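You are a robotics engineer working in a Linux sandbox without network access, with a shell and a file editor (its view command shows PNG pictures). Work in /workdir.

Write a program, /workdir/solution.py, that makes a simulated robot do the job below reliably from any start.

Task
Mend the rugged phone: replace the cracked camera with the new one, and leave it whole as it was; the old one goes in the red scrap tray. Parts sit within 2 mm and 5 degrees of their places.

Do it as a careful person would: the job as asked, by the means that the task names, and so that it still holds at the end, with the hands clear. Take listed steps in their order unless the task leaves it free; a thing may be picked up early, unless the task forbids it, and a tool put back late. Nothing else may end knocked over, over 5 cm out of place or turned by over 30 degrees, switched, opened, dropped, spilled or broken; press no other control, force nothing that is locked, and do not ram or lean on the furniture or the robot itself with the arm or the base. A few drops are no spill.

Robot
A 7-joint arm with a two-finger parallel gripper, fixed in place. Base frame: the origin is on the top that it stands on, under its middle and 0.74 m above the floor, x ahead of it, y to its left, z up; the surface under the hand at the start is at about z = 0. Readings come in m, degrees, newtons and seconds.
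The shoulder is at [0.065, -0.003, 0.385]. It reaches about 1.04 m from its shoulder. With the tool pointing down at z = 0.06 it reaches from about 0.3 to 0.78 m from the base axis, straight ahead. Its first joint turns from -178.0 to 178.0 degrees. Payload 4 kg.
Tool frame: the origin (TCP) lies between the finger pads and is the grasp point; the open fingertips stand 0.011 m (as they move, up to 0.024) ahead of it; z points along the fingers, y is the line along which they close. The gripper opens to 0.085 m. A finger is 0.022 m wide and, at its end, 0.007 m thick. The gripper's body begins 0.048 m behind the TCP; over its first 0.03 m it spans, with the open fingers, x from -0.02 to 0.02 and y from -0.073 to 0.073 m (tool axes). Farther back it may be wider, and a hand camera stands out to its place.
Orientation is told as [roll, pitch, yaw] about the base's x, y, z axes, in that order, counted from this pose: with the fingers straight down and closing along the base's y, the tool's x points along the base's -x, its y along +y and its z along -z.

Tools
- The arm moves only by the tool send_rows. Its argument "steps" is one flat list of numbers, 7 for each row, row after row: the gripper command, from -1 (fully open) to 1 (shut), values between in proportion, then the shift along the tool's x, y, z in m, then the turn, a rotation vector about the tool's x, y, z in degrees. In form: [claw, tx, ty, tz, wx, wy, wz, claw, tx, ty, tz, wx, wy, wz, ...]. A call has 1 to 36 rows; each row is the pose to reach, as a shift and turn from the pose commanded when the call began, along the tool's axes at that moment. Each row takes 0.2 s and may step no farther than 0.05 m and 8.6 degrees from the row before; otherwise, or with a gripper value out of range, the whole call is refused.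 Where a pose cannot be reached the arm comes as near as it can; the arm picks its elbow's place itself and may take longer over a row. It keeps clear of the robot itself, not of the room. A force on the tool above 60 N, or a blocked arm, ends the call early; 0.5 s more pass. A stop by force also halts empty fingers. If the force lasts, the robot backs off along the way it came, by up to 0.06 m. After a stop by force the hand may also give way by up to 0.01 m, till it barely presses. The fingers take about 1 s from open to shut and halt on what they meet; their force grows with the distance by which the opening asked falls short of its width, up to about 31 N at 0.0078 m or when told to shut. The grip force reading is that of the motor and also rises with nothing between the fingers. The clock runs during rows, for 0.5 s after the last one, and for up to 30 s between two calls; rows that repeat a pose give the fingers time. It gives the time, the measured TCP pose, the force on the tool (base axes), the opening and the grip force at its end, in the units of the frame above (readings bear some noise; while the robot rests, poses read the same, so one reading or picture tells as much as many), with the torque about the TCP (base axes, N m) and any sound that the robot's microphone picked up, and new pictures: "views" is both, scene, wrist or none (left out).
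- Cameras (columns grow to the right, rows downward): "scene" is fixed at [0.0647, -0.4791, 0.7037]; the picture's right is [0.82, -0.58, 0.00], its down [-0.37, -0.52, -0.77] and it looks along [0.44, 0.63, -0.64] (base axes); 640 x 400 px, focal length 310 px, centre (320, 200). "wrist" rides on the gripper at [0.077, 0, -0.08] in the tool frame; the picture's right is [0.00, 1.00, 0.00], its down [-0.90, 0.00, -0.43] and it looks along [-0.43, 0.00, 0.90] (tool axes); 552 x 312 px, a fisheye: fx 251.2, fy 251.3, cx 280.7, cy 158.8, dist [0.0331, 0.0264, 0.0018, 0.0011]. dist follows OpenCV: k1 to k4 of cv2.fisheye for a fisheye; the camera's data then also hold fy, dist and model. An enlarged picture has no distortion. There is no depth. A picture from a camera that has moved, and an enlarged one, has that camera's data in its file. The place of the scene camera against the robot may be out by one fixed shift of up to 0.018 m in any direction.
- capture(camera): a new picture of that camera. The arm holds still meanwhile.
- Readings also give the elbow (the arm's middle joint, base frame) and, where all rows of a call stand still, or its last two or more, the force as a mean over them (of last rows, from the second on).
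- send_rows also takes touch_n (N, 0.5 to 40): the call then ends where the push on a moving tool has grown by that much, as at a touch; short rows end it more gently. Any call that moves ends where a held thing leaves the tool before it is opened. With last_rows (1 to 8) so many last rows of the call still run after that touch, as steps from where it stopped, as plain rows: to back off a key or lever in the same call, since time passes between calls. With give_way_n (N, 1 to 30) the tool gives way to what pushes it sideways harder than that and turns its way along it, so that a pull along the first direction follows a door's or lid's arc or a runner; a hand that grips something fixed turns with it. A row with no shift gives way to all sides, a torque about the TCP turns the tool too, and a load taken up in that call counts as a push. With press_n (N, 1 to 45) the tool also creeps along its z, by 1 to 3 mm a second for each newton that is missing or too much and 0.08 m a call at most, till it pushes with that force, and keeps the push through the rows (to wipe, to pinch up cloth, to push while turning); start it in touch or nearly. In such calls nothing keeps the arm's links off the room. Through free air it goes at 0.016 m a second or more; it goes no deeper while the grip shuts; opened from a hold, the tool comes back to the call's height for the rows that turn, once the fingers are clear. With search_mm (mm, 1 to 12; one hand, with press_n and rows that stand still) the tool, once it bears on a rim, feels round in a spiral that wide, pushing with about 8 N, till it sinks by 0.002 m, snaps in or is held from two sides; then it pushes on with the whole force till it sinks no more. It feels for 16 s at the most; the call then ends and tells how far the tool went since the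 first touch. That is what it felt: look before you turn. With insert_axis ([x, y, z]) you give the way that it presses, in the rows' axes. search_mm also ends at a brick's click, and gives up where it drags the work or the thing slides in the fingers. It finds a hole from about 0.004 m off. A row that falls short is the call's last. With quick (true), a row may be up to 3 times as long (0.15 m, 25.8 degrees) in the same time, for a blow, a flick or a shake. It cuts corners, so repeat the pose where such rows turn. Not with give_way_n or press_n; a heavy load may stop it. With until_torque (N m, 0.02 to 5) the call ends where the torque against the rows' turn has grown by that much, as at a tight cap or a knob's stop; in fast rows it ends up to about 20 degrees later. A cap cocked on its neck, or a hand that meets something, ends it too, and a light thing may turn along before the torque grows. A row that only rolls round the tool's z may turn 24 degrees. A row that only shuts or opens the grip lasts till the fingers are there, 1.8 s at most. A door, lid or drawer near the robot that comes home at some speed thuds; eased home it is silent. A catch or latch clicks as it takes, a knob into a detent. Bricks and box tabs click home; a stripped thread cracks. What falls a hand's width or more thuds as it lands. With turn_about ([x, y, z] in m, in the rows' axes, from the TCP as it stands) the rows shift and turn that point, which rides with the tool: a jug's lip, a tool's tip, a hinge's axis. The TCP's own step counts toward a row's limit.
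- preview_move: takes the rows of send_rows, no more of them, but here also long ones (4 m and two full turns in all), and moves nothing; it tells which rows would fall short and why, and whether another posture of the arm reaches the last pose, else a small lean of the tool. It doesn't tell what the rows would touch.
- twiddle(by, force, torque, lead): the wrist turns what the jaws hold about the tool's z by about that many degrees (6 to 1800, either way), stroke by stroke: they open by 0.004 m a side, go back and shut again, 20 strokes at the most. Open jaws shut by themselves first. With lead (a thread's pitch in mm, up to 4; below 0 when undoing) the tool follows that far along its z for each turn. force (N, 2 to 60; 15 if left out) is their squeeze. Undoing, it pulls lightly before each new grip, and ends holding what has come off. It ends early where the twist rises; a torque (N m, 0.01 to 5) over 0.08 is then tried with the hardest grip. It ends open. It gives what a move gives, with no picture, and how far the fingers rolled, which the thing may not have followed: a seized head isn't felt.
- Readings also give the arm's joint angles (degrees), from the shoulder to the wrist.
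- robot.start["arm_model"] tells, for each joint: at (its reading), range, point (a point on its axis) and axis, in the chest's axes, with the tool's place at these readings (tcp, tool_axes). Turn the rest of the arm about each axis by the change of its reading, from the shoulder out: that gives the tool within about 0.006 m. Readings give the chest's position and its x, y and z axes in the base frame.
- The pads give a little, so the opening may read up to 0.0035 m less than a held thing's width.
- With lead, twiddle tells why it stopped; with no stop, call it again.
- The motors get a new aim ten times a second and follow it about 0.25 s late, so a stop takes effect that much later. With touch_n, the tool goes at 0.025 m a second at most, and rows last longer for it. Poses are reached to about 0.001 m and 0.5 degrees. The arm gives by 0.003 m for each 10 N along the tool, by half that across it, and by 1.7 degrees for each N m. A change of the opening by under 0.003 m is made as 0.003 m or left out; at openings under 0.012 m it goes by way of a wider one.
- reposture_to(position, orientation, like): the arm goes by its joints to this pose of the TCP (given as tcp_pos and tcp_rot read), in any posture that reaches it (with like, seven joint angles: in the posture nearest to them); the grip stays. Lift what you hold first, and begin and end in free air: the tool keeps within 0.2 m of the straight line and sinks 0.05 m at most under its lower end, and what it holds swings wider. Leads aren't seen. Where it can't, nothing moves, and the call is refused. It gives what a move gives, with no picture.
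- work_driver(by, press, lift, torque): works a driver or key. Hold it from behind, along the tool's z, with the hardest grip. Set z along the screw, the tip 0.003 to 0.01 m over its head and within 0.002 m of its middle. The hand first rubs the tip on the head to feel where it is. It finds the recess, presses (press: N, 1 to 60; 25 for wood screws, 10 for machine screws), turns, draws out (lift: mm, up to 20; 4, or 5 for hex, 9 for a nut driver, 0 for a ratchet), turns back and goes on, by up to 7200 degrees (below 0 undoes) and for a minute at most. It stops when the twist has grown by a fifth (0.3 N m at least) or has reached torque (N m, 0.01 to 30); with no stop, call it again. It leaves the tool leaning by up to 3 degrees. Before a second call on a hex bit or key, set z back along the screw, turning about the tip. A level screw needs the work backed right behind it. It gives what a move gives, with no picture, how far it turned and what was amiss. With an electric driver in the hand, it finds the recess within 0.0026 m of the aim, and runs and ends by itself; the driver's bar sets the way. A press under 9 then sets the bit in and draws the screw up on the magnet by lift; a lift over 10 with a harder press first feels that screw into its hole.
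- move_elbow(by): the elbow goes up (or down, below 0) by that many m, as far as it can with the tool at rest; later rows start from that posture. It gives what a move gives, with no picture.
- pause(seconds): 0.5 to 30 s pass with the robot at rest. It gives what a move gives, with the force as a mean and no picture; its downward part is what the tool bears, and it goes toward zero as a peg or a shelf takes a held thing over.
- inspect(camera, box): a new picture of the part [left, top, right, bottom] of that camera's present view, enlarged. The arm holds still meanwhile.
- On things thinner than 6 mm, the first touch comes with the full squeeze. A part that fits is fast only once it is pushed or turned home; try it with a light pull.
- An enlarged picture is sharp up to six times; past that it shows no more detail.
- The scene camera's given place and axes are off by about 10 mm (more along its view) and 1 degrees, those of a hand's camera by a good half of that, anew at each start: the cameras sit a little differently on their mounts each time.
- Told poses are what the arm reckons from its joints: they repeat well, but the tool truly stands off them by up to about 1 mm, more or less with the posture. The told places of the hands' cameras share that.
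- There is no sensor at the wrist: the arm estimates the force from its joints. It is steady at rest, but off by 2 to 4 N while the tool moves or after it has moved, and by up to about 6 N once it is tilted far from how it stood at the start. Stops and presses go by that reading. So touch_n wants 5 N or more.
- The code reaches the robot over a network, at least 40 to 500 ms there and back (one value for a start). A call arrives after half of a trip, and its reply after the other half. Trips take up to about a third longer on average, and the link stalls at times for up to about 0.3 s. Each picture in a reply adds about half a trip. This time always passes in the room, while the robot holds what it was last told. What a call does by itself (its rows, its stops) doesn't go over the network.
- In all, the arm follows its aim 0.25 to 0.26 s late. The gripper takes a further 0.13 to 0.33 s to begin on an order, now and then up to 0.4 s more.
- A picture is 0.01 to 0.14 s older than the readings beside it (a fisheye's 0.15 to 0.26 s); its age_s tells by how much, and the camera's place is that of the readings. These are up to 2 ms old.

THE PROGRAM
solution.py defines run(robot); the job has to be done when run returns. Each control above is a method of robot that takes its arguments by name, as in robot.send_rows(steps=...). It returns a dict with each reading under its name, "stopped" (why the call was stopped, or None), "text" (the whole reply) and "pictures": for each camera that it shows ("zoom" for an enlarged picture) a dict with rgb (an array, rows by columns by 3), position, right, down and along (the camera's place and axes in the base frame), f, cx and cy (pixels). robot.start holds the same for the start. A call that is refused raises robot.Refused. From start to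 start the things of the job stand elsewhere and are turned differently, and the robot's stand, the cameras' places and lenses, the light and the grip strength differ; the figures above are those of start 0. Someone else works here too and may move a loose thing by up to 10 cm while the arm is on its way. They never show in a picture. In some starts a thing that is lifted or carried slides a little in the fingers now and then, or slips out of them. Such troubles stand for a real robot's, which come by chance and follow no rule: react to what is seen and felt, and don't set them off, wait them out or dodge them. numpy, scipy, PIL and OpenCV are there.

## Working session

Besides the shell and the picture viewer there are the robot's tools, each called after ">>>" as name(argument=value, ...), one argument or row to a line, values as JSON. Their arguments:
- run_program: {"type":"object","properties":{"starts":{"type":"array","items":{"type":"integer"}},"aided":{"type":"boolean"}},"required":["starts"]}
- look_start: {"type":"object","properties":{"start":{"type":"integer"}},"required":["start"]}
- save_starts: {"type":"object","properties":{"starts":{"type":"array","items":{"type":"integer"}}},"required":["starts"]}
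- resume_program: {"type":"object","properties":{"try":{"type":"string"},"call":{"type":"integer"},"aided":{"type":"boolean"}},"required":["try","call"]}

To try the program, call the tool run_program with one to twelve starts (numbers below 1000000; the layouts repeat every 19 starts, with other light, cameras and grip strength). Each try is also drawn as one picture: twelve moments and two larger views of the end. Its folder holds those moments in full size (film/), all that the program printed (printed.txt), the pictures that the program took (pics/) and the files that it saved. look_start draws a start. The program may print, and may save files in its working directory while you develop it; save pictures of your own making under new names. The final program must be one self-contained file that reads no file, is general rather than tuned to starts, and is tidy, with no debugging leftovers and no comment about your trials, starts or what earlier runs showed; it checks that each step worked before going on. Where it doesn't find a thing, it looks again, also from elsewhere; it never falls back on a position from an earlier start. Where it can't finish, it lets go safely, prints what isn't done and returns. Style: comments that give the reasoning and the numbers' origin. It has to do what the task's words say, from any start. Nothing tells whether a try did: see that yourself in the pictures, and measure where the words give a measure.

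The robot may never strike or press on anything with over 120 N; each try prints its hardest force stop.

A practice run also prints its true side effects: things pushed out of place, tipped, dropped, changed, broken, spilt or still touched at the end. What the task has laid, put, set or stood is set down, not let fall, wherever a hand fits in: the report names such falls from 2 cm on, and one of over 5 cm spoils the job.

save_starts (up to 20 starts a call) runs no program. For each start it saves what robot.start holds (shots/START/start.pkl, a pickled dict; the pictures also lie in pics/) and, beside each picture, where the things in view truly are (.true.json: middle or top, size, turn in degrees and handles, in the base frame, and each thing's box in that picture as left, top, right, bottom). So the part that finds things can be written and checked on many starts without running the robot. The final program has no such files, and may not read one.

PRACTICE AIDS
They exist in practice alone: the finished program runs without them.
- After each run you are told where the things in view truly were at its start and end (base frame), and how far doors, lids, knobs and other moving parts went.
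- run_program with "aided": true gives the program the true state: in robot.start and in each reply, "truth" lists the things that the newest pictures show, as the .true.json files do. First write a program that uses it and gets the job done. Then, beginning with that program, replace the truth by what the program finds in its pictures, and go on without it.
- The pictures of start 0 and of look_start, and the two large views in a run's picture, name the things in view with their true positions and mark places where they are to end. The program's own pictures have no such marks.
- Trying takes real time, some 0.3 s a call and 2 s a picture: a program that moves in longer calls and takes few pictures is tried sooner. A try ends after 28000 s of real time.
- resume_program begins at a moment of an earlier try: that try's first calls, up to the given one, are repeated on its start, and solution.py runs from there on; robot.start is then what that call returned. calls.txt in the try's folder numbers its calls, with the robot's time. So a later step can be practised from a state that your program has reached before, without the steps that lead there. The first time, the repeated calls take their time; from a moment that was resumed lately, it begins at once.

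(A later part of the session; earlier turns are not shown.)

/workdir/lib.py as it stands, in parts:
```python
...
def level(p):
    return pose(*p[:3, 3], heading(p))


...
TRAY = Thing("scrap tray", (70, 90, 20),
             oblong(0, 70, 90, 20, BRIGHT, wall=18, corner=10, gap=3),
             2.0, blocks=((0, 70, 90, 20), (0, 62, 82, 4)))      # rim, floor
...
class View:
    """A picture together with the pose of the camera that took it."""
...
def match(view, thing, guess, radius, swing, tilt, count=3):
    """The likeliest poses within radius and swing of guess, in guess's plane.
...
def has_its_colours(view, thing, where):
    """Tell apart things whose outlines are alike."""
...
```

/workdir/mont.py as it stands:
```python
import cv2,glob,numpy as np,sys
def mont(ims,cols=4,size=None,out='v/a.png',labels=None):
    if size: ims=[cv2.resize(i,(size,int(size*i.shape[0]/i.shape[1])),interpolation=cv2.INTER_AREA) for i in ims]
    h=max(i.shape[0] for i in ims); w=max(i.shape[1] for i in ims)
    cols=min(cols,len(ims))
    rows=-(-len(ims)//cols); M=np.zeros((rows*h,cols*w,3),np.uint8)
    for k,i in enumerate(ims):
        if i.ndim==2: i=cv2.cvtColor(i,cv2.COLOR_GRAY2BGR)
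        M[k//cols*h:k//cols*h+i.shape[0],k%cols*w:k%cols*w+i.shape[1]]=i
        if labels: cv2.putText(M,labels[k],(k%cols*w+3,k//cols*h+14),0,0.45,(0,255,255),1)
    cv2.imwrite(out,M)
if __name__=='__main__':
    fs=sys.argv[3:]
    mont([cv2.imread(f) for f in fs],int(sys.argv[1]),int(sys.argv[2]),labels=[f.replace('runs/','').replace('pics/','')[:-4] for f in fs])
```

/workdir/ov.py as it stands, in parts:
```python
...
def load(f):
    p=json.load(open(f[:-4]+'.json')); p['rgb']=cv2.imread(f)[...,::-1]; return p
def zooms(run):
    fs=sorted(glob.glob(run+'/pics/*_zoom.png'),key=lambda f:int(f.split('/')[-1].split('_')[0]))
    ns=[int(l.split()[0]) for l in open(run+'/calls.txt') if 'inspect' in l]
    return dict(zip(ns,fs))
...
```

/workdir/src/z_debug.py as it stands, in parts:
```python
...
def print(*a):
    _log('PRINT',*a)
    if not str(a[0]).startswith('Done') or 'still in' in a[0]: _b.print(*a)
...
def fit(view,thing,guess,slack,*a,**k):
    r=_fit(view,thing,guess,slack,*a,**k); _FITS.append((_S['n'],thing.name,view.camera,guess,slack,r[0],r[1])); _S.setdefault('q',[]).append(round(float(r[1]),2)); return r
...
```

>>> run_program(
  starts=[31,32,33,34,35,36,37,38,39,40,47,49],
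)

```text
start 31: the program ran to its end; ended at 288 s after 187 calls; force stops 0; side effects: none; picture: runs/020_start31/film.png
truly, at the start (base frame, m): clamped phone middle [0.516, 0.146, 0.019], turned -139.0 degrees; new camera middle [0.624, 0.181, 0.017], turned -139.0 degrees; camera guard middle [0.541, 0.117, 0.031], turned -139.0 degrees; rugged cover middle [0.516, 0.146, 0.032], turned -139.0 degrees; cracked camera middle [0.541, 0.117, 0.03], turned -139.0 degrees; scrap top [0.429, 0.017, 0.009], turned -139.0 degrees; leaflet middle [0.737, -0.028, 0.133], turned -131.0 degrees; red scrap tray middle [0.429, 0.017, 0.015], turned -139.0 degrees; green job board middle [0.516, 0.146, 0.007], turned -139.0 degrees; long battery middle [0.342, -0.087, 0.016], turned -135.0 degrees; red silicone pad middle [0.341, -0.192, 0.017], turned -135.0 degrees; parts board middle [0.276, -0.153, 0.007], turned -135.0 degrees; new screen middle [0.237, -0.088, 0.016], turned -135.0 degrees; open handset middle [0.277, -0.256, 0.017], turned -135.0 degrees
truly, at the end (base frame, m): clamped phone middle [0.517, 0.146, 0.019], turned -139.0 degrees; new camera middle [0.542, 0.118, 0.03], turned -139.0 degrees; camera guard middle [0.542, 0.118, 0.031], turned -139.0 degrees; rugged cover middle [0.517, 0.146, 0.032], turned -139.0 degrees; cracked camera middle [0.43, 0.017, 0.012], turned -139.0 degrees; scrap top [0.43, 0.017, 0.009], turned -139.0 degrees; red scrap tray middle [0.43, 0.017, 0.015], turned -139.0 degrees; long battery middle [0.342, -0.087, 0.016], turned -135.0 degrees; green job board middle [0.516, 0.146, 0.007], turned -139.0 degrees; red silicone pad middle [0.341, -0.192, 0.017], turned -135.0 degrees;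 new screen middle [0.237, -0.088, 0.016], turned -135.0 degrees; parts board middle [0.276, -0.153, 0.007], turned -135.0 degrees; leaflet middle [0.737, -0.028, 0.133], turned -131.0 degrees; open handset middle [0.277, -0.256, 0.017], turned -135.0 degrees; blue silicone pad middle [0.173, -0.152, 0.016], turned -135.0 degrees
Once more, since the cracked camera is no longer where it was.
Done: seeing that the cracked camera is still in the tray.

start 32: the program ran to its end; ended at 292 s after 187 calls; force stops 0; side effects: none; picture: runs/020_start32/film.png
truly, at the start (base frame, m): clamped phone middle [0.256, 0.552, 0.019], turned -96.0 degrees; new camera middle [0.311, 0.652, 0.017], turned -96.0 degrees; camera guard middle [0.294, 0.548, 0.031], turned -96.0 degrees; rugged cover middle [0.256, 0.552, 0.032], turned -96.0 degrees; scrap top [0.281, 0.399, 0.009], turned -96.0 degrees; red scrap tray middle [0.281, 0.399, 0.015], turned -96.0 degrees; green job board middle [0.256, 0.552, 0.007], turned -96.0 degrees; long battery middle [0.303, 0.23, 0.016], turned -90.0 degrees; leaflet middle [0.491, 0.502, 0.133], turned -90.0 degrees; new screen middle [0.23, 0.155, 0.016], turned -90.0 degrees
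truly, at the end (base frame, m): clamped phone middle [0.257, 0.553, 0.019], turned -96.0 degrees; new camera middle [0.295, 0.55, 0.03], turned -96.0 degrees; camera guard middle [0.295, 0.55, 0.031], turned -96.0 degrees; rugged cover middle [0.257, 0.553, 0.032], turned -95.0 degrees; cracked camera middle [0.281, 0.4, 0.012], turned -96.0 degrees; scrap top [0.281, 0.4, 0.009], turned -96.0 degrees; red scrap tray middle [0.281, 0.4, 0.015], turned -96.0 degrees; leaflet middle [0.491, 0.502, 0.133], turned -90.0 degrees; long battery middle [0.303, 0.23, 0.016], turned -90.0 degrees; green job board middle [0.256, 0.553, 0.007], turned -96.0 degrees; red silicone pad middle [0.377, 0.155, 0.017], turned -90.0 degrees; new screen middle [0.23, 0.155, 0.016], turned -90.0 degrees; parts board middle [0.303, 0.137, 0.007], turned -90.0 degrees; open handset middle [0.377, 0.065, 0.017], turned -90.0 degrees; blue silicone pad middle [0.23, 0.065, 0.016], turned -90.0 degrees
Once more, since the cover is no longer where it was.
Done: seeing that the cracked camera is still in the tray.

start 33: the program ran to its end; ended at 298 s after 174 calls; force stops 0; side effects: none; picture: runs/020_start33/film.png
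truly, at the start (base frame, m): clamped phone middle [0.601, -0.238, 0.019], turned -178.0 degrees; new camera middle [0.707, -0.28, 0.017], turned -178.0 degrees; camera guard middle [0.602, -0.276, 0.031], turned -178.0 degrees; rugged cover middle [0.601, -0.238, 0.032], turned -178.0 degrees; cracked camera middle [0.602, -0.276, 0.03], turned -178.0 degrees; scrap top [0.745, -0.187, 0.009], turned 16.0 degrees; green job board middle [0.601, -0.238, 0.007], turned -178.0 degrees; red scrap tray middle [0.745, -0.187, 0.015], turned 16.0 degrees
truly, at the end (base frame, m): clamped phone middle [0.602, -0.239, 0.019], turned -178.0 degrees; new camera middle [0.603, -0.277, 0.03], turned -178.0 degrees; camera guard middle [0.603, -0.277, 0.031], turned -178.0 degrees; rugged cover middle [0.602, -0.239, 0.032], turned -178.0 degrees; cracked camera middle [0.746, -0.187, 0.012], turned -178.0 degrees; scrap top [0.746, -0.187, 0.009], turned 16.0 degrees; red scrap tray middle [0.746, -0.187, 0.015], turned 16.0 degrees; green job board middle [0.601, -0.239, 0.007], turned -178.0 degrees; leaflet middle [0.553, -0.511, 0.133], turned -178.0 degrees
Done: seeing that the cracked camera is still in the tray.

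start 34: the program ran to its end; ended at 386 s after 192 calls; force stops 0; side effects: none; picture: runs/020_start34/film.png
truly, at the start (base frame, m): clamped phone middle [0.614, 0.247, 0.019], turned -143.0 degrees; new camera middle [0.725, 0.273, 0.017], turned -143.0 degrees; camera guard middle [0.637, 0.216, 0.031], turned -143.0 degrees; rugged cover middle [0.614, 0.247, 0.032], turned -143.0 degrees; scrap top [0.518, 0.125, 0.009], turned -143.0 degrees; red silicone pad middle [0.447, -0.086, 0.017], turned -135.0 degrees; long battery middle [0.448, 0.019, 0.016], turned -135.0 degrees; parts board middle [0.382, -0.047, 0.007], turned -135.0 degrees; open handset middle [0.383, -0.15, 0.017], turned -135.0 degrees; red scrap tray middle [0.518, 0.125, 0.015], turned -143.0 degrees; new screen middle [0.343, 0.018, 0.016], turned -135.0 degrees; blue silicone pad middle [0.279, -0.046, 0.016], turned -135.0 degrees; leaflet middle [0.43, -0.367, 0.133], turned -135.0 degrees; leaflet middle [0.833, 0.092, 0.133], turned -138.0 degrees; press base middle [0.24, -0.177, 0.025], turned -135.0 degrees; green job board middle [0.614, 0.247, 0.007], turned -143.0 degrees
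truly, at the end (base frame, m): clamped phone middle [0.615, 0.247, 0.019], turned -143.0 degrees; new camera middle [0.638, 0.217, 0.03], turned -143.0 degrees; camera guard middle [0.638, 0.217, 0.031], turned -143.0 degrees; rugged cover middle [0.615, 0.247, 0.032], turned -143.0 degrees; cracked camera middle [0.519, 0.126, 0.012], turned -143.0 degrees; scrap top [0.518, 0.125, 0.009], turned -143.0 degrees; red scrap tray middle [0.518, 0.125, 0.015], turned -143.0 degrees; long battery middle [0.448, 0.019, 0.016], turned -135.0 degrees; green job board middle [0.615, 0.247, 0.007], turned -143.0 degrees; red silicone pad middle [0.447, -0.086, 0.017], turned -135.0 degrees; new screen middle [0.343, 0.018, 0.016], turned -135.0 degrees; parts board middle [0.382, -0.047, 0.007], turned -135.0 degrees; leaflet middle [0.833, 0.092, 0.133], turned -138.0 degrees; open handset middle [0.383, -0.15, 0.017], turned -135.0 degrees; blue silicone pad middle [0.279, -0.046, 0.016], turned -135.0 degrees; press base middle [0.24, -0.177, 0.025], turned -135.0 degrees
Done: seeing that the cracked camera is still in the tray.

start 35: the program ran to its end; ended at 256 s after 171 calls; force stops 0; side effects: none; picture: runs/020_start35/film.png
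truly, at the start (base frame, m): clamped phone middle [0.565, 0.238, 0.019], turned -133.0 degrees; new camera middle [0.669, 0.285, 0.017], turned -133.0 degrees; camera guard middle [0.593, 0.212, 0.031], turned -133.0 degrees; rugged cover middle [0.565, 0.238, 0.032], turned -133.0 degrees; cracked camera middle [0.593, 0.212, 0.03], turned -133.0 degrees; scrap top [0.493, 0.1, 0.009], turned -133.0 degrees; green job board middle [0.565, 0.238, 0.007], turned -133.0 degrees; red scrap tray middle [0.493, 0.1, 0.015], turned -133.0 degrees; leaflet middle [0.734, 0.046, 0.133], turned -135.0 degrees; long battery middle [0.377, 0.019, 0.016], turned -135.0 degrees; new screen middle [0.272, 0.018, 0.016], turned -135.0 degrees; red silicone pad middle [0.376, -0.086, 0.017], turned -135.0 degrees; parts board middle [0.311, -0.047, 0.007], turned -135.0 degrees
truly, at the end (base frame, m): clamped phone middle [0.566, 0.238, 0.019], turned -133.0 degrees; new camera middle [0.594, 0.212, 0.03], turned -132.0 degrees; camera guard middle [0.594, 0.213, 0.031], turned -133.0 degrees; rugged cover middle [0.566, 0.238, 0.032], turned -132.0 degrees; cracked camera middle [0.494, 0.101, 0.012], turned -132.0 degrees; scrap top [0.494, 0.101, 0.009], turned -133.0 degrees; red scrap tray middle [0.494, 0.101, 0.015], turned -133.0 degrees; long battery middle [0.377, 0.019, 0.016], turned -135.0 degrees; leaflet middle [0.734, 0.046, 0.133], turned -135.0 degrees; green job board middle [0.566, 0.238, 0.007], turned -133.0 degrees; red silicone pad middle [0.376, -0.086, 0.017], turned -135.0 degrees; new screen middle [0.272, 0.018, 0.016], turned -135.0 degrees; parts board middle [0.311, -0.047, 0.007], turned -135.0 degrees; open handset middle [0.313, -0.15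, 0.017], turned -135.0 degrees; blue silicone pad middle [0.209, -0.046, 0.016], turned -135.0 degrees
Done: seeing that the cracked camera is still in the tray.

start 36: the program ran to its end; ended at 312 s after 176 calls; force stops 0; side effects: none; picture: runs/020_start36/film.png
truly, at the start (base frame, m): clamped phone middle [0.586, 0.235, 0.019], turned -117.0 degrees; new camera middle [0.674, 0.308, 0.017], turned -117.0 degrees; camera guard middle [0.619, 0.218, 0.031], turned -117.0 degrees; rugged cover middle [0.586, 0.235, 0.032], turned -117.0 degrees; cracked camera middle [0.619, 0.218, 0.03], turned -117.0 degrees; scrap top [0.553, 0.083, 0.009], turned -117.0 degrees; green job board middle [0.586, 0.235, 0.007], turned -117.0 degrees; red scrap tray middle [0.553, 0.083, 0.015], turned -117.0 degrees; long battery middle [0.412, -0.016, 0.016], turned -135.0 degrees; leaflet middle [0.787, 0.021, 0.133], turned -129.0 degrees
truly, at the end (base frame, m): clamped phone middle [0.587, 0.236, 0.019], turned -117.0 degrees; new camera middle [0.621, 0.218, 0.03], turned -117.0 degrees; camera guard middle [0.621, 0.218, 0.031], turned -117.0 degrees; rugged cover middle [0.587, 0.236, 0.032], turned -117.0 degrees; cracked camera middle [0.554, 0.084, 0.012], turned -117.0 degrees; scrap top [0.553, 0.084, 0.009], turned -117.0 degrees; red scrap tray middle [0.553, 0.084, 0.015], turned -117.0 degrees; leaflet middle [0.787, 0.021, 0.133], turned -129.0 degrees; green job board middle [0.586, 0.235, 0.007], turned -117.0 degrees; long battery middle [0.412, -0.016, 0.016], turned -135.0 degrees; red silicone pad middle [0.412, -0.122, 0.017], turned -135.0 degrees; new screen middle [0.308, -0.018, 0.016], turned -135.0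 degrees; parts board middle [0.346, -0.082, 0.007], turned -135.0 degrees; open handset middle [0.348, -0.185, 0.017], turned -135.0 degrees; blue silicone pad middle [0.244, -0.081, 0.016], turned -135.0 degrees
Done: seeing that the cracked camera is still in the tray.

start 37: the program ran to its end; ended at 281 s after 185 calls; force stops 0; side effects: none; picture: runs/020_start37/film.png
truly, at the start (base frame, m): clamped phone middle [0.292, 0.557, 0.019], turned -84.0 degrees; new camera middle [0.326, 0.666, 0.017], turned -84.0 degrees; camera guard middle [0.33, 0.561, 0.031], turned -84.0 degrees; rugged cover middle [0.292, 0.557, 0.032], turned -84.0 degrees; cracked camera middle [0.33, 0.561, 0.03], turned -84.0 degrees; scrap top [0.347, 0.412, 0.009], turned -84.0 degrees; red silicone pad middle [0.377, 0.155, 0.017], turned -90.0 degrees; leaflet middle [0.546, 0.498, 0.133], turned -85.0 degrees; long battery middle [0.303, 0.23, 0.016], turned -90.0 degrees; red scrap tray middle [0.347, 0.412, 0.015], turned -84.0 degrees; open handset middle [0.377, 0.065, 0.017], turned -90.0 degrees; parts board middle [0.303, 0.137, 0.007], turned -90.0 degrees; new screen middle [0.23, 0.155, 0.016], turned -90.0 degrees; leaflet middle [0.564, -0.055, 0.133], turned -90.0 degrees; blue silicone pad middle [0.23, 0.065, 0.016], turned -90.0 degrees; green job board middle [0.292, 0.557, 0.007], turned -84.0 degrees
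truly, at the end (base frame, m): clamped phone middle [0.293, 0.558, 0.019], turned -84.0 degrees; new camera middle [0.331, 0.562, 0.03], turned -84.0 degrees; camera guard middle [0.331, 0.562, 0.031], turned -84.0 degrees; rugged cover middle [0.293, 0.558, 0.032], turned -84.0 degrees; cracked camera middle [0.348, 0.412, 0.012], turned -84.0 degrees; scrap top [0.348, 0.412, 0.009], turned -84.0 degrees; red scrap tray middle [0.348, 0.412, 0.015], turned -84.0 degrees; leaflet middle [0.546, 0.498, 0.133], turned -85.0 degrees; green job board middle [0.293, 0.557, 0.007], turned -84.0 degrees; long battery middle [0.303, 0.23, 0.016], turned -90.0 degrees; red silicone pad middle [0.377, 0.155, 0.017], turned -90.0 degrees; new screen middle [0.23, 0.155, 0.016], turned -90.0 degrees; parts board middle [0.303, 0.137, 0.007], turned -90.0 degrees; open handset middle [0.377, 0.065, 0.017], turned -90.0 degrees; blue silicone pad middle [0.23, 0.065, 0.016], turned -90.0 degrees
Once more, since the cracked camera is no longer where it was.
Done: seeing that the cracked camera is still in the tray.

start 38: the program ran to its end; ended at 259 s after 176 calls; force stops 0; side effects: none; picture: runs/020_start38/film.png
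truly, at the start (base frame, m): clamped phone middle [0.592, 0.258, 0.019], turned -138.0 degrees; new camera middle [0.701, 0.295, 0.017], turned -138.0 degrees; camera guard middle [0.618, 0.23, 0.031], turned -138.0 degrees; rugged cover middle [0.592, 0.258, 0.032], turned -138.0 degrees; cracked camera middle [0.618, 0.23, 0.03], turned -138.0 degrees; scrap top [0.507, 0.128, 0.009], turned -138.0 degrees; red scrap tray middle [0.507, 0.128, 0.015], turned -138.0 degrees; long battery middle [0.448, 0.019, 0.016], turned -135.0 degrees; green job board middle [0.592, 0.258, 0.007], turned -138.0 degrees; leaflet middle [0.848, 0.152, 0.133], turned -139.0 degrees; new screen middle [0.343, 0.018, 0.016], turned -135.0 degrees; red silicone pad middle [0.447, -0.086, 0.017], turned -135.0 degrees; parts board middle [0.382, -0.047, 0.007], turned -135.0 degrees; open handset middle [0.383, -0.15, 0.017], turned -135.0 degrees; blue silicone pad middle [0.279, -0.046, 0.016], turned -135.0 degrees
truly, at the end (base frame, m): clamped phone middle [0.594, 0.259, 0.019], turned -138.0 degrees; new camera middle [0.619, 0.231, 0.03], turned -138.0 degrees; camera guard middle [0.619, 0.231, 0.031], turned -139.0 degrees; rugged cover middle [0.594, 0.259, 0.032], turned -138.0 degrees; cracked camera middle [0.508, 0.129, 0.012], turned -138.0 degrees; scrap top [0.508, 0.129, 0.009], turned -138.0 degrees; red scrap tray middle [0.508, 0.129, 0.015], turned -138.0 degrees; long battery middle [0.448, 0.019, 0.016], turned -135.0 degrees; green job board middle [0.593, 0.259, 0.007], turned -138.0 degrees; new screen middle [0.343, 0.018, 0.016], turned -135.0 degrees; red silicone pad middle [0.447, -0.086, 0.017], turned -135.0 degrees; parts board middle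 [0.382, -0.047, 0.007], turned -135.0 degrees; leaflet middle [0.848, 0.152, 0.133], turned -139.0 degrees; blue silicone pad middle [0.279, -0.046, 0.016], turned -135.0 degrees; open handset middle [0.383, -0.15, 0.017], turned -135.0 degrees; press base middle [0.24, -0.177, 0.025], turned -135.0 degrees
Done: seeing that the cracked camera is still in the tray.

start 39: the program ran to its end; ended at 261 s after 176 calls; force stops 0; side effects: none; picture: runs/020_start39/film.png
truly, at the start (base frame, m): clamped phone middle [0.613, 0.258, 0.019], turned -132.0 degrees; new camera middle [0.717, 0.305, 0.017], turned -132.0 degrees; rugged cover middle [0.613, 0.258, 0.032], turned -132.0 degrees; scrap top [0.542, 0.12, 0.009], turned -132.0 degrees; green job board middle [0.613, 0.258, 0.007], turned -132.0 degrees; red scrap tray middle [0.542, 0.12, 0.015], turned -132.0 degrees
truly, at the end (base frame, m): clamped phone middle [0.614, 0.258, 0.019], turned -132.0 degrees; new camera middle [0.642, 0.233, 0.03], turned -132.0 degrees; camera guard middle [0.642, 0.233, 0.031], turned -133.0 degrees; rugged cover middle [0.614, 0.258, 0.032], turned -132.0 degrees; cracked camera middle [0.542, 0.121, 0.012], turned -132.0 degrees; scrap top [0.542, 0.12, 0.009], turned -132.0 degrees; red scrap tray middle [0.542, 0.12, 0.015], turned -132.0 degrees; long battery middle [0.448, 0.019, 0.016], turned -135.0 degrees; green job board middle [0.614, 0.258, 0.007], turned -132.0 degrees; red silicone pad middle [0.447, -0.086, 0.017], turned -135.0 degrees; new screen middle [0.343, 0.018, 0.016], turned -135.0 degrees; parts board middle [0.382, -0.047, 0.007], turned -135.0 degrees; leaflet middle [0.849, 0.087, 0.133], turned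 -131.0 degrees; open handset middle [0.383, -0.15, 0.017], turned -135.0 degrees; blue silicone pad middle [0.279, -0.046, 0.016], turned -135.0 degrees
Done: seeing that the cracked camera is still in the tray.

start 40: the program ran to its end; ended at 347 s after 222 calls; force stops 0; side effects: none; picture: runs/020_start40/film.png
truly, at the start (base frame, m): clamped phone middle [0.666, 0.276, 0.019], turned -125.0 degrees; new camera middle [0.763, 0.337, 0.017], turned -125.0 degrees; rugged cover middle [0.666, 0.276, 0.032], turned -125.0 degrees; scrap top [0.613, 0.13, 0.009], turned -125.0 degrees
truly, at the end (base frame, m): clamped phone middle [0.667, 0.277, 0.019], turned -125.0 degrees; new camera middle [0.699, 0.255, 0.03], turned -125.0 degrees; camera guard middle [0.699, 0.255, 0.031], turned -125.0 degrees; rugged cover middle [0.667, 0.277, 0.032], turned -125.0 degrees; cracked camera middle [0.614, 0.13, 0.012], turned -125.0 degrees; scrap top [0.614, 0.131, 0.009], turned -125.0 degrees; red scrap tray middle [0.614, 0.131, 0.015], turned -125.0 degrees; long battery middle [0.483, 0.054, 0.016], turned -135.0 degrees; green job board middle [0.666, 0.277, 0.007], turned -125.0 degrees; leaflet middle [0.864, 0.094, 0.133], turned -134.0 degrees; red silicone pad middle [0.482, -0.051, 0.017], turned -135.0 degrees; new screen middle [0.378, 0.053, 0.016], turned -135.0 degrees; parts board middle [0.417, -0.011, 0.007], turned -135.0 degrees; open handset middle [0.419, -0.115, 0.017], turned -135.0 degrees; blue silicone pad middle [0.315, -0.011, 0.016], turned -135.0 degrees
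Once more, since the fingers did not close on the camera guard.
Done: seeing that the cracked camera is still in the tray.

start 47: the program ran to its end; ended at 285 s after 187 calls; force stops 0; side effects: none; picture: runs/020_start47/film.png
truly, at the start (base frame, m): clamped phone middle [0.668, 0.33, 0.019], turned -124.0 degrees; new camera middle [0.764, 0.391, 0.017], turned -124.0 degrees; camera guard middle [0.699, 0.308, 0.031], turned -124.0 degrees; rugged cover middle [0.668, 0.33, 0.032], turned -124.0 degrees; scrap top [0.616, 0.183, 0.009], turned -124.0 degrees; long battery middle [0.483, 0.054, 0.016], turned -135.0 degrees; red silicone pad middle [0.482, -0.051, 0.017], turned -135.0 degrees; new screen middle [0.378, 0.053, 0.016], turned -135.0 degrees; parts board middle [0.417, -0.011, 0.007], turned -135.0 degrees; red scrap tray middle [0.616, 0.183, 0.015], turned -124.0 degrees; open handset middle [0.419, -0.115, 0.017], turned -135.0 degrees; blue silicone pad middle [0.315, -0.011, 0.016], turned -135.0 degrees; leaflet middle [0.863, 0.11, 0.133], turned -144.0 degrees; press base middle [0.276, -0.141, 0.025], turned -135.0 degrees; green job board middle [0.668, 0.33, 0.007], turned -124.0 degrees; leaflet middle [0.466, -0.331, 0.133], turned -135.0 degrees
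truly, at the end (base frame, m): clamped phone middle [0.669, 0.33, 0.019], turned -124.0 degrees; new camera middle [0.7, 0.309, 0.03], turned -124.0 degrees; camera guard middle [0.7, 0.309, 0.031], turned -124.0 degrees; rugged cover middle [0.669, 0.33, 0.032], turned -125.0 degrees; cracked camera middle [0.617, 0.184, 0.012], turned -125.0 degrees; scrap top [0.617, 0.184, 0.009], turned -124.0 degrees; red scrap tray middle [0.617, 0.184, 0.015], turned -124.0 degrees; green job board middle [0.668, 0.33, 0.007], turned -124.0 degrees; leaflet middle [0.863, 0.11, 0.133], turned -144.0 degrees; long battery middle [0.483, 0.054, 0.016], turned -135.0 degrees; red silicone pad middle [0.482, -0.051, 0.017], turned -135.0 degrees; new screen middle [0.378, 0.053, 0.016], turned -135.0 degrees; parts board middle [0.417, -0.011, 0.007], turned -135.0 degrees; open handset middle [0.419, -0.115, 0.017], turned -135.0 degrees; blue silicone pad middle [0.315, -0.011, 0.016], turned -135.0 degrees
Done: seeing that the cracked camera is still in the tray.

start 49: the program ran to its end; ended at 356 s after 201 calls; force stops 0; side effects: none; picture: runs/020_start49/film.png
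truly, at the start (base frame, m): clamped phone middle [0.648, 0.297, 0.019], turned -139.0 degrees; new camera middle [0.757, 0.332, 0.017], turned -139.0 degrees; camera guard middle [0.673, 0.268, 0.031], turned -139.0 degrees; rugged cover middle [0.648, 0.297, 0.032], turned -139.0 degrees; scrap top [0.562, 0.168, 0.009], turned -139.0 degrees; new screen middle [0.378, 0.053, 0.016], turned -135.0 degrees; long battery middle [0.483, 0.054, 0.016], turned -135.0 degrees; red scrap tray middle [0.562, 0.168, 0.015], turned -139.0 degrees; parts board middle [0.417, -0.011, 0.007], turned -135.0 degrees; blue silicone pad middle [0.315, -0.011, 0.016], turned -135.0 degrees; red silicone pad middle [0.482, -0.051, 0.017], turned -135.0 degrees; green job board middle [0.648, 0.297, 0.007], turned -139.0 degrees; open handset middle [0.419, -0.115, 0.017], turned -135.0 degrees; press base middle [0.276, -0.141, 0.025], turned -135.0 degrees
truly, at the end (base frame, m): clamped phone middle [0.649, 0.297, 0.019], turned -139.0 degrees; new camera middle [0.675, 0.269, 0.03], turned -139.0 degrees; camera guard middle [0.675, 0.269, 0.031], turned -139.0 degrees; rugged cover middle [0.649, 0.297, 0.032], turned -139.0 degrees; cracked camera middle [0.563, 0.168, 0.012], turned -138.0 degrees; scrap top [0.562, 0.168, 0.009], turned -139.0 degrees; red scrap tray middle [0.562, 0.168, 0.015], turned -139.0 degrees; long battery middle [0.483, 0.054, 0.016], turned -135.0 degrees; green job board middle [0.649, 0.297, 0.007], turned -139.0 degrees; red silicone pad middle [0.482, -0.051, 0.017], turned -135.0 degrees; new screen middle [0.378, 0.053, 0.016], turned -135.0 degrees; parts board middle [0.417, -0.011, 0.007], turned -135.0 degrees; leaflet middle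 [0.899, 0.146, 0.133], turned -132.0 degrees; open handset middle [0.419, -0.115, 0.017], turned -135.0 degrees; blue silicone pad middle [0.315, -0.011, 0.016], turned -135.0 degrees
Once more, since the cracked camera is no longer where it was.
Done: seeing that the cracked camera is still in the tray.
```

```bash
cd /workdir && for s in 31 37 49; do echo "### $s"; grep -B8 -A16 "no longer" runs/020_start$s/log.txt | grep -E "see|PRINT|best_grip \[" | cut -c1-190; done; echo '### 40'; grep -B32 -A40 "did not close" runs/020_start40/log.txt | cut -c1-170; echo '### 34'; grep -E "None|== find" runs/020_start34/log.txt | cut -c1-200
```

```text
### 31
76    see cracked camera [0.88, 0.36, 0.39] [39.44 0.54 27.67 0.11 -18.49 -0.29]  r25 0.2s
   -> best_grip [0 0 5]
79    see cracked camera [0.35, 0.36, 0.33] None  r8 0.1s
PRINT Once more, since the cracked camera is no longer where it was.
83    see scrap tray [0.81, 0.41, 0.19] [40.23 -149.60 4.70 -0.00 0.02 0.01]  r25 0.1s
85    see cracked camera [0.74, 0.33, 0.36, 0.76, 0.25, 0.33, 0.84, 0.25, 0.24] [37.64 0.34 27.30 -0.09 1.18 -0.33]  r25 0.7s
   -> best_grip [0 0 0]
88    see cracked camera [0.95, 0.33, 0.26] [38.15 0.10 27.01 0.00 0.07 0.05]  r8 0.1s
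### 37
74    see cracked camera [0.86, 0.41, 0.4] [40.05 0.20 27.93 -0.04 -19.66 -0.12]  r25 0.2s
   -> best_grip [0 0 5]
77    see cracked camera [0.37, 0.3, 0.35] None  r8 0.1s
PRINT Once more, since the cracked camera is no longer where it was.
81    see scrap tray [0.85, 0.57, 0.33] [40.10 -149.83 4.65 0.02 0.03 0.03]  r25 0.1s
83    see cracked camera [0.88, 0.38, 0.37] [39.51 0.33 28.06 -0.11 -16.96 1.08]  r25 0.2s
   -> best_grip [0 0 5]
86    see cracked camera [0.92, 0.38, 0.3] [38.04 0.17 27.40 0.07 -0.10 0.19]  r8 0.1s
### 49
74    see cracked camera [0.85, 0.37, 0.44] [40.03 -0.07 27.79 0.06 -19.97 -0.36]  r25 0.2s
   -> best_grip [ 0  0 10]
77    see cracked camera [0.36, 0.4, 0.3] None  r8 0.1s
PRINT Once more, since the cracked camera is no longer where it was.
81    see scrap tray [0.88, 0.44, 0.38] [39.83 -149.58 4.41 -0.01 0.04 0.02]  r25 0.1s
83    see cracked camera [0.83, 0.37, 0.38] [39.74 -0.04 27.99 -0.03 -18.18 0.00]  r25 0.2s
   -> best_grip [0 0 5]
86    see cracked camera [0.92, 0.34, 0.33] [38.42 0.04 27.16 -0.02 -0.05 -0.02]  r8 0.1s
### 40
126 send 4 {'touch_n': 7} t 190.7 [38.5 -0.9 57.3 -0.3 0.3 0.5] F [-1.5, -0.6, 1.2] w 26.0 j4,7 42.6 115.9   
127 send 18 {'touch_n': 6} t 193.2 [38.8 -0.4 53.6 -0.3 0.3 0.5] F [-1.9, -0.8, 2.1] w 26.0 j4,7 42.3 116.0 stopped in row 9: the force on the tool changed   
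   -> lower_onto 1.27
128 send 26 {'touch_n': 22} t 197.3 [38.9 0.0 53.6 -0.3 0.1 0.2] F [-2.7, -0.7, 3.8] w 26.0 j4,7 41.7 115.9 stopped in row 18: the force on the tool changed  
== let_go
129 send 2  t 198.7 [38.7 1.3 52.2 -0.3 0.1 0.2] F [-1.5, 0.0, 0.7] w 34.0 j4,7 41.3 115.9   
130 send 5  t 200.3 [38.3 1.2 74.6 -0.3 0.1 0.2] F [-0.7, 1.6, -0.3] w 34.0 j4,7 41.6 115.9   
== proud new camera
131    see new camera [0.93, 0.23, 0.53] [38.15 0.68 28.24 -0.30 -0.03 0.08]  r8 0.1s
   -> proud 0.89
132 send 2  t 202.2 [38.3 1.2 74.3 -0.3 0.1 0.2] F [-0.8, 1.6, -0.2] w 12.0 j4,7 41.6 115.9   
133 send 3  t 203.4 [38.1 -0.8 61.2 0.2 0.2 0.2] F [-2.1, 0.6, -0.8] w 12.0 j4,7 42.2 116.3   
134 send 30 {'touch_n': 22} t 208.2 [38.4 0.0 56.7 0.2 0.2 0.1] F [-2.9, -0.1, 2.9] w 12.0 j4,7 41.7 116.3 stopped in row 21: the force on the tool changed HEARD snap 
135 send 5  t 209.7 [38.2 -0.2 76.4 0.2 0.2 0.2] F [-1.8, 0.4, -0.1] w 12.0 j4,7 42.2 116.3   
136 send 2  t 211.7 [38.1 -0.3 76.3 0.2 0.2 0.2] F [-2.0, 0.3, -0.3] w 85.3 j4,7 42.2 116.3   
== proud new camera
137    see new camera [0.92, 0.27, 0.35] [38.42 0.55 27.35 0.22 -0.06 0.05]  r8 0.1s
   -> proud 0.01
PRINT Done: fitting the new camera.
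== fit_in camera guard
== find camera guard
138 send 6  t 213.8 [-8.2 -101.0 79.4 0.2 -0.3 -0.0] F [-1.0, 0.8, 0.5] w 85.3 j4,7 77.3 110.8   
139    see camera guard [0.95, 0.41, 0.42] [-34.64 -100.50 3.67 0.09 -0.21 0.12]  r25 0.3s
== pick camera guard
== best_grip camera guard
   -> best_grip [0 0 0]
140 send 3  t 215.5 [-34.6 -100.4 66.4 0.1 -0.1 0.1] F [-1.9, 0.0, -0.1] w 85.3 j4,7 80.7 107.8   
141 send 2  t 217.5 [-34.5 -100.3 66.3 0.1 -0.1 0.1] F [-2.0, 0.1, -0.2] w 42.0 j4,7 80.7 107.8   
142    see camera guard [0.91, 0.92, 0.28] [-35.43 -100.09 5.34 0.02 0.04 0.09]  r8 0.1s
143 send 11 {'touch_n': 8} t 220.5 [-36.1 -100.0 30.9 0.1 -0.1 0.1] F [-1.4, -1.6, 0.1] w 42.0 j4,7 80.4 106.9   
144 send 2  t 222.3 [-35.9 -99.7 30.9 0.1 0.2 -0.3] F [-1.0, -0.9, -0.9] w 0.0 j4,7 79.8 107.1   
145 send 2  t 224.1 [-35.9 -99.7 30.9 0.1 0.2 -0.3] F [-1.2, -0.6, -0.8] w 42.0 j4,7 79.8 107.1   
PRINT Once more, since the fingers did not close on the camera guard.
== recover
146 send 10  t 226.7 [-35.8 -100.6 65.7 0.1 0.2 -0.3] F [-2.1, 1.3, 0.7] w 42.0 j4,7 80.3 107.5   
== fit_in camera guard
== find camera guard
147 send 2  t 228.5 [-35.7 -100.7 65.4 0.1 0.2 -0.3] F [-2.3, 1.3, 0.9] w 85.3 j4,7 80.3 107.5   
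148 send 3  t 229.7 [-8.9 -99.2 80.5 0.1 -0.1 0.1] F [0.0, 0.6, -0.3] w 85.3 j4,7 77.0 110.3   
149    see camera guard [] None  r25 3.1s
150 send 6  t 234.8 [-44.6 -101.5 199.9 0.1 -0.1 0.1] F [-0.5, 0.0, 0.3] w 85.3 j4,7 78.8 109.4   
151    see camera guard [0.92, 0.69, 0.47] [-71.67 -162.56 7.78 -7.62 3.49 3.61]  r130 1.4s
152 send 6  t 238.1 [-45.1 -161.4 79.8 -0.2 0.2 0.1] F [-0.7, -0.6, 0.2] w 85.3 j4,7 93.7 107.4   
153    see camera guard [0.94, 0.42, 0.42] [-70.60 -163.85 5.19 -8.62 0.45 -0.19]  r25 0.3s
== pick camera guard
== best_grip camera guard
   -> best_grip [-90   0   0]
154 send 16  t 242.5 [-69.6 -164.2 66.3 -98.7 0.1 -0.1] F [-1.7, -0.9, 1.0] w 85.3 j4,7 98.0 35.0   
155 send 2  t 244.5 [-69.6 -164.1 66.3 -98.6 0.1 -0.1] F [-1.9, -0.8, 0.9] w 28.8 j4,7 98.0 35.0   
156    see camera guard [0.82, 0.37, 0.56] [-70.70 -163.93 4.93 -8.50 -0.24 -0.06]  r8 0.1s
157 send 10 {'touch_n': 8} t 247.3 [-71.3 -164.0 30.7 -98.6 0.1 -0.1] F [-2.1, 1.5, 0.4] w 28.8 j4,7 97.7 35.2   
158 send 2  t 248.9 [-71.3 -164.0 30.9 -98.6 0.1 -0.1] F [-2.0, 1.3, 0.8] w 20.5 j4,7 97.7 35.2   
159 send 9  t 251.3 [-71.6 -164.0 42.9 -98.6 0.1 -0.1] F [-1.3, 0.4, 0.6] w 20.5 j4,7 98.0 37.1   
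160    see camera guard [0.73, 0.8, 0.71] [-72.06 -161.61 18.56 -8.79 0.37 1.09] hand [-2.23 -0.75 -24.38 89.85 0.27 0.99] r10 0.1s
161    see camera guard [0.86, 0.29, 0.72] [-72.08 -162.51 17.63 -8.71 0.20 0.32] hand [-1.33 -0.63 -25.30 89.93 0.10 0.22] r10 0.1s
== put_down
162 send 5  t 253.5 [-71.3 -163.6 67.5 -98.6 0.1 -0.1] F [-0.1, 0.1, 1.2] w 20.5 j4,7 98.1 36.5   
163 send 4  t 254.9 [-55.6 -165.2 67.1 -89.8 -0.4 0.2] F [-2.0, 0.5, 0.0] w 20.5 j4,7 96.1 43.1   
164    see camera guard [0.74, 0.76, 0.69, 0.81, 0.1, 0.12] [-56.28 -163.99 42.40 0.27 -0.11 0.25] hand [-1.41 -0.75 -24.72 90.11 0.08 0.65] r10 0.1s
== lower_onto
165 send 11 {'touch_n': 7} t 258.0 [-55.2 -165.4 34.9 -89.8 -0.4 0.1] F [-1.5, 0.9, 0.9] w 20.5 j4,7 95.7 43.4   
166 send 18 {'touch_n': 6} t 260.4 [-54.9 -165.2 31.1 -89.8 -0.4 0.1] F [-1.7, 0.5, 1.8] w 20.5 j4,7 95.6 43.3 stopped in row 9: the force on the tool changed   
   -> lower_onto 1.33
== let_go
167 send 2  t 261.8 [-54.9 -165.2 31.1 -89.8 -0.4 0.1] F [-1.4, 0.9, 1.2] w 28.8 j4,7 95.6 43.3   
168 send 5  t 263.4 [-55.5 -164.8 52.7 -89.8 -0.4 0.2] F [-0.6, -0.1, -1.0] w 28.8 j4,7 96.0 42.9   
169    see camera guard [0.89, 0.38, 0.34] [-55.19 -164.97 4.87 0.23 -0.19 -0.14]  r8 0.1s
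== pick camera guard
== best_grip camera guard
   -> best_grip [0 0 0]
170 send 4  t 265.2 [-55.6 -164.9 66.1 -89.8 -0.4 0.2] F [0.1, 0.5, 0.2] w 28.8 j4,7 96.0 42.7   
171 send 15  t 268.8 [-54.6 -165.0 66.3 0.1 -0.1 -0.4] F [0.4, 1.1, 1.8] w 28.8 j4,7 95.3 106.1   
172 send 2  t 270.1 [-54.6 -165.0 66.3 0.1 -0.1 -0.4] F [0.2, 1.3, 1.9] w 41.5 j4,7 95.3 106.1   
### 34
== find_phone
== find new camera
== find scrap tray
28    see scrap tray [0.55, 0.35, 0.68, 0.72, 0.59, 0.54, 0.51, 0.3, 0.46] None  r130 0.7s
32    see scrap tray [0.4, 0.11, 0.4, 0.16, 0.38, 0.16, 0.6, 0.2, 0.38] None  r25 0.2s
34    see scrap tray [0.21, 0.12, 0.12, 0.04, 0.11, 0.12, 0.12, 0.11] None  r130 0.7s
36    see scrap tray [0.1, 0.15, 0.17, 0.24, 0.12, 0.16, 0.17, 0.14] None  r130 0.6s
38    see scrap tray [0.42, 0.39, 0.41, 0.35, 0.44, 0.44, 0.4, 0.38, 0.49] None  r130 0.6s
== find cover
== find camera guard
== find scrap tray
== find cracked camera
== find scrap tray
== find cracked camera
== find new camera
== find camera guard
135    see camera guard [] None  r25 3.3s
== find cover
== find scrap tray
== find cracked camera
```

```bash
cd /workdir && cat ov.py && python3 ov.py 3 420 runs/020_start34 28 30 32 && cp v/a.png v/b.png && python3 ov.py 2 600 runs/020_start37 74 86; grep -E "see scrap" runs/020_start34/log.txt | cut -c1-160
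```

```text
import sys,glob,json,pickle,cv2,numpy as np
from lib import *
from mont import mont
THINGS={t.name:t for t in globals().values() if isinstance(t,Thing)}
def load(f):
    p=json.load(open(f[:-4]+'.json')); p['rgb']=cv2.imread(f)[...,::-1]; return p
def zooms(run):
    fs=sorted(glob.glob(run+'/pics/*_zoom.png'),key=lambda f:int(f.split('/')[-1].split('_')[0]))
    ns=[int(l.split()[0]) for l in open(run+'/calls.txt') if 'inspect' in l]
    return dict(zip(ns,fs))
def best(run,n):
    F=[f for f in pickle.load(open(run+'/fits.pkl','rb')) if f[0]==n]
    return max(F,key=lambda f:f[6]) if F else None
def draw(view,thing,where):
    im=np.ascontiguousarray(view.rgb[...,::-1].astype(np.uint8))
    pts,nor=visible_edges(thing,between(where,view.camera)[:3,3])
    for u,v in view.project(carry(where,pts)): cv2.circle(im,(int(u*8),int(v*8)),8,(255,0,255),-1,cv2.LINE_AA,3)
    return im
if __name__=='__main__':
    ims=[];labs=[]
    for a in sys.argv[3:]:
        if a.startswith('runs'): run=a; Z=zooms(run); continue
        n=int(a); f=best(run,n); p=load(Z[n])
        ims.append(draw(View(p,f[2]),THINGS[f[1]],f[5]) if f else np.ascontiguousarray(p['rgb'][...,::-1])); labs.append(f'{run[5:]} {n} '+(f'{f[6]:.2f}' if f else ''))
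    mont(ims,int(sys.argv[1]),int(sys.argv[2]),labels=labs)
28    see scrap tray [0.55, 0.35, 0.68, 0.72, 0.59, 0.54, 0.51, 0.3, 0.46] None  r130 0.7s
30    see scrap tray [0.76, 0.53, 0.42, 0.8, 0.56, 0.33, 0.51, 0.41, 0.46] [37.94 -148.59 9.59 0.19 0.05 -0.00]  r130 0.6s
32    see scrap tray [0.4, 0.11, 0.4, 0.16, 0.38, 0.16, 0.6, 0.2, 0.38] None  r25 0.2s
34    see scrap tray [0.21, 0.12, 0.12, 0.04, 0.11, 0.12, 0.12, 0.11] None  r130 0.7s
36    see scrap tray [0.1, 0.15, 0.17, 0.24, 0.12, 0.16, 0.17, 0.14] None  r130 0.6s
38    see scrap tray [0.42, 0.39, 0.41, 0.35, 0.44, 0.44, 0.4, 0.38, 0.49] None  r130 0.6s
40    see scrap tray [0.76, 0.41, 0.44, 0.72, 0.53, 0.41, 0.53, 0.42, 0.44] [40.92 -149.24 5.25 -0.10 0.02 -0.00]  r130 0.7s
42    see scrap tray [0.81, 0.33, 0.4] [40.51 -149.79 4.68 -0.06 -0.03 0.11]  r25 0.1s
84    see scrap tray [0.78, 0.45, 0.15, 0.42, 0.15, 0.31, 0.66, 0.38, 0.42] [40.22 -149.83 4.60 -0.00 0.04 0.03]  r25 0.4s
104    see scrap tray [0.75, 0.44, 0.16, 0.35, 0.19, 0.07, 0.61, 0.33, 0.34] [40.15 -149.85 4.72 0.05 0.06 0.01]  r25 0.3s
188    see scrap tray [0.76, 0.29, 0.39, 0.47, 0.12, 0.4, 0.35, 0.39, 0.29] [39.34 -149.95 4.63 -0.08 0.06 -0.00]  r25 0.3s
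```

View /workdir/v/a.png

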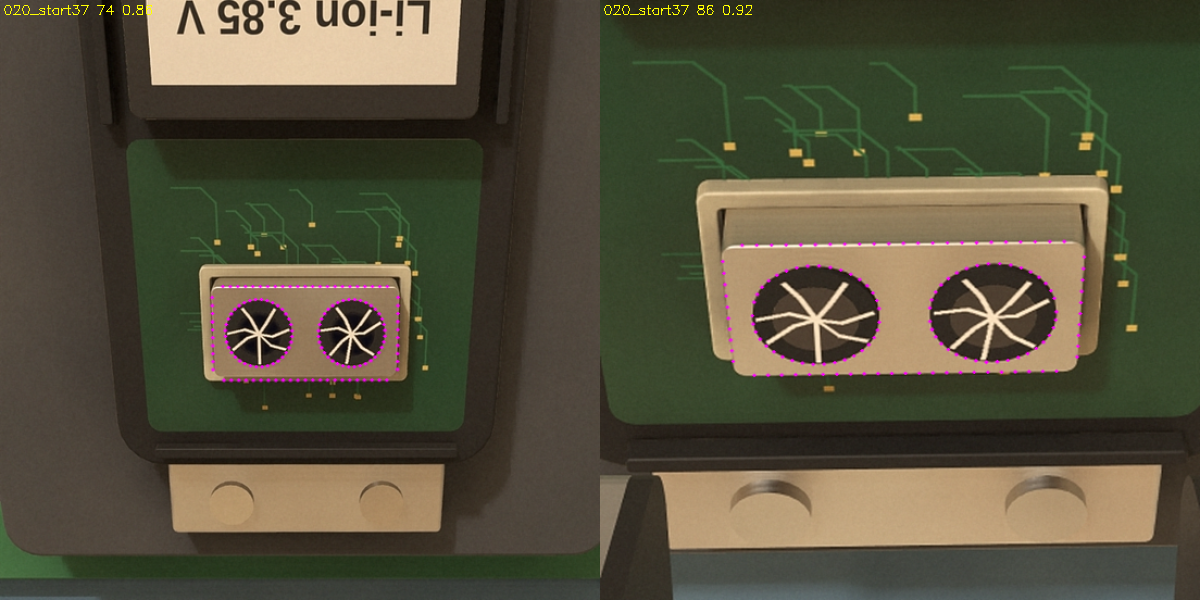

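View /workdir/v/b.png

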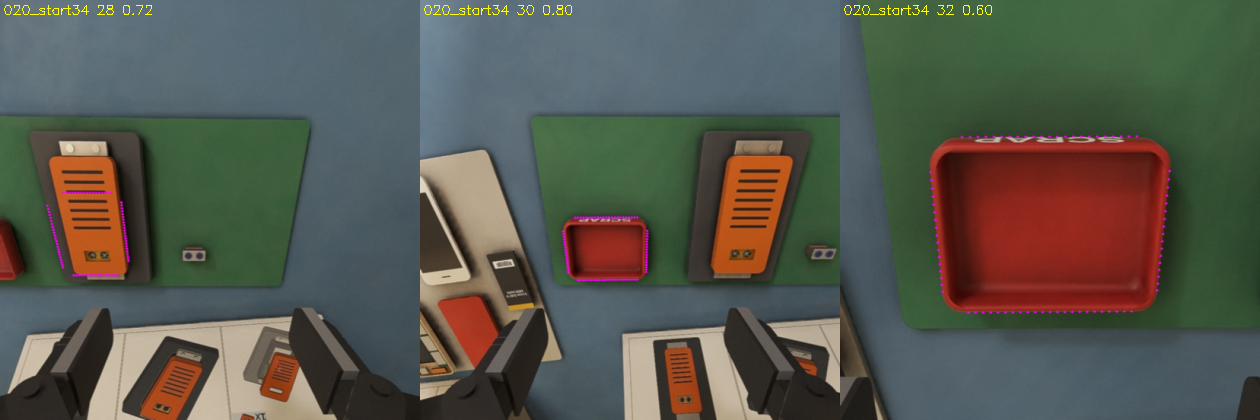

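```bash
cd /workdir && cat > tt.py <<'E'
import sys,glob,pickle
from ov import *
for run in sorted(glob.glob('runs/020_*'))[:12]:
    Z=zooms(run); F=pickle.load(open(run+'/fits.pkl','rb')); out=[]
    for n in sorted({f[0] for f in F if f[1]=='scrap tray'}):
        f=max((f for f in F if f[0]==n),key=lambda f:f[6])
        v=View(load(Z[n]),f[2])
        if f[6]<0.55 or not has_its_colours(v,TRAY,f[5]): continue
        g=level(f[5]); g[2,3]=5
        r=max((fit(v,TRAY,m,(4,0.2)) for m in match(v,TRAY,g,25,180,(0,0))),key=lambda r:r[1])
        out.append(f'{f[6]:.2f}>{r[1]:.2f} z{r[0][2,3]:.1f}')
    print(run[5:],*out,sep=' | ')
E
python3 tt.py
```

```text
020_start31 | 0.97>0.84 z7.3 | 0.75>0.74 z4.6 | 0.89>0.82 z4.8 | 0.81>0.82 z4.7 | 0.86>0.68 z4.4 | 0.88>0.84 z4.5
020_start32 | 0.81>0.86 z6.5 | 0.74>0.78 z4.4 | 0.76>0.72 z4.0 | 0.80>0.76 z4.4 | 0.70>0.72 z4.0
020_start33 | 0.95>0.76 z8.4 | 0.84>0.79 z4.6 | 0.89>0.82 z4.5 | 0.76>0.88 z4.4 | 0.82>0.79 z4.6
020_start34 | 0.80>0.80 z7.3 | 0.60>0.69 z4.7 | 0.76>0.85 z6.9 | 0.81>0.82 z4.5 | 0.78>0.82 z4.7 | 0.75>0.75 z4.6 | 0.76>0.76 z4.7
020_start35 | 0.90>0.86 z6.4 | 0.80>0.85 z4.5 | 0.76>0.79 z4.1 | 0.74>0.79 z4.7 | 0.72>0.69 z4.1
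020_start36 | 0.91>0.94 z7.3 | 0.86>0.75 z4.2 | 0.76>0.71 z4.2 | 0.79>0.80 z4.1 | 0.81>0.80 z4.1
020_start37 | 0.89>0.96 z8.2 | 0.88>0.89 z4.7 | 0.91>0.88 z4.7 | 0.85>0.86 z4.6 | 0.85>0.82 z4.3 | 0.82>0.89 z4.5
020_start38 | 0.85>0.93 z6.8 | 0.88>0.71 z4.1 | 0.74>0.76 z3.9 | 0.68>0.71 z3.8 | 0.72>0.75 z4.2
020_start39 | 0.85>0.91 z8.2 | 0.74>0.66 z4.9 | 0.75>0.62 z4.5 | 0.76>0.68 z4.4 | 0.74>0.80 z4.6
020_start40 | 0.86>0.91 z7.1 | 0.89>0.82 z4.6 | 0.88>0.82 z4.4 | 0.76>0.78 z4.4 | 0.84>0.86 z4.3
020_start47 | 0.84>0.90 z6.6 | 0.85>0.82 z4.4 | 0.76>0.79 z4.6 | 0.81>0.79 z4.3 | 0.68>0.81 z4.3
020_start49 | 0.93>0.80 z6.9 | 0.66>0.72 z4.7 | 0.88>0.80 z4.4 | 0.88>0.81 z4.3 | 0.78>0.76 z4.3 | 0.75>0.81 z4.4
```

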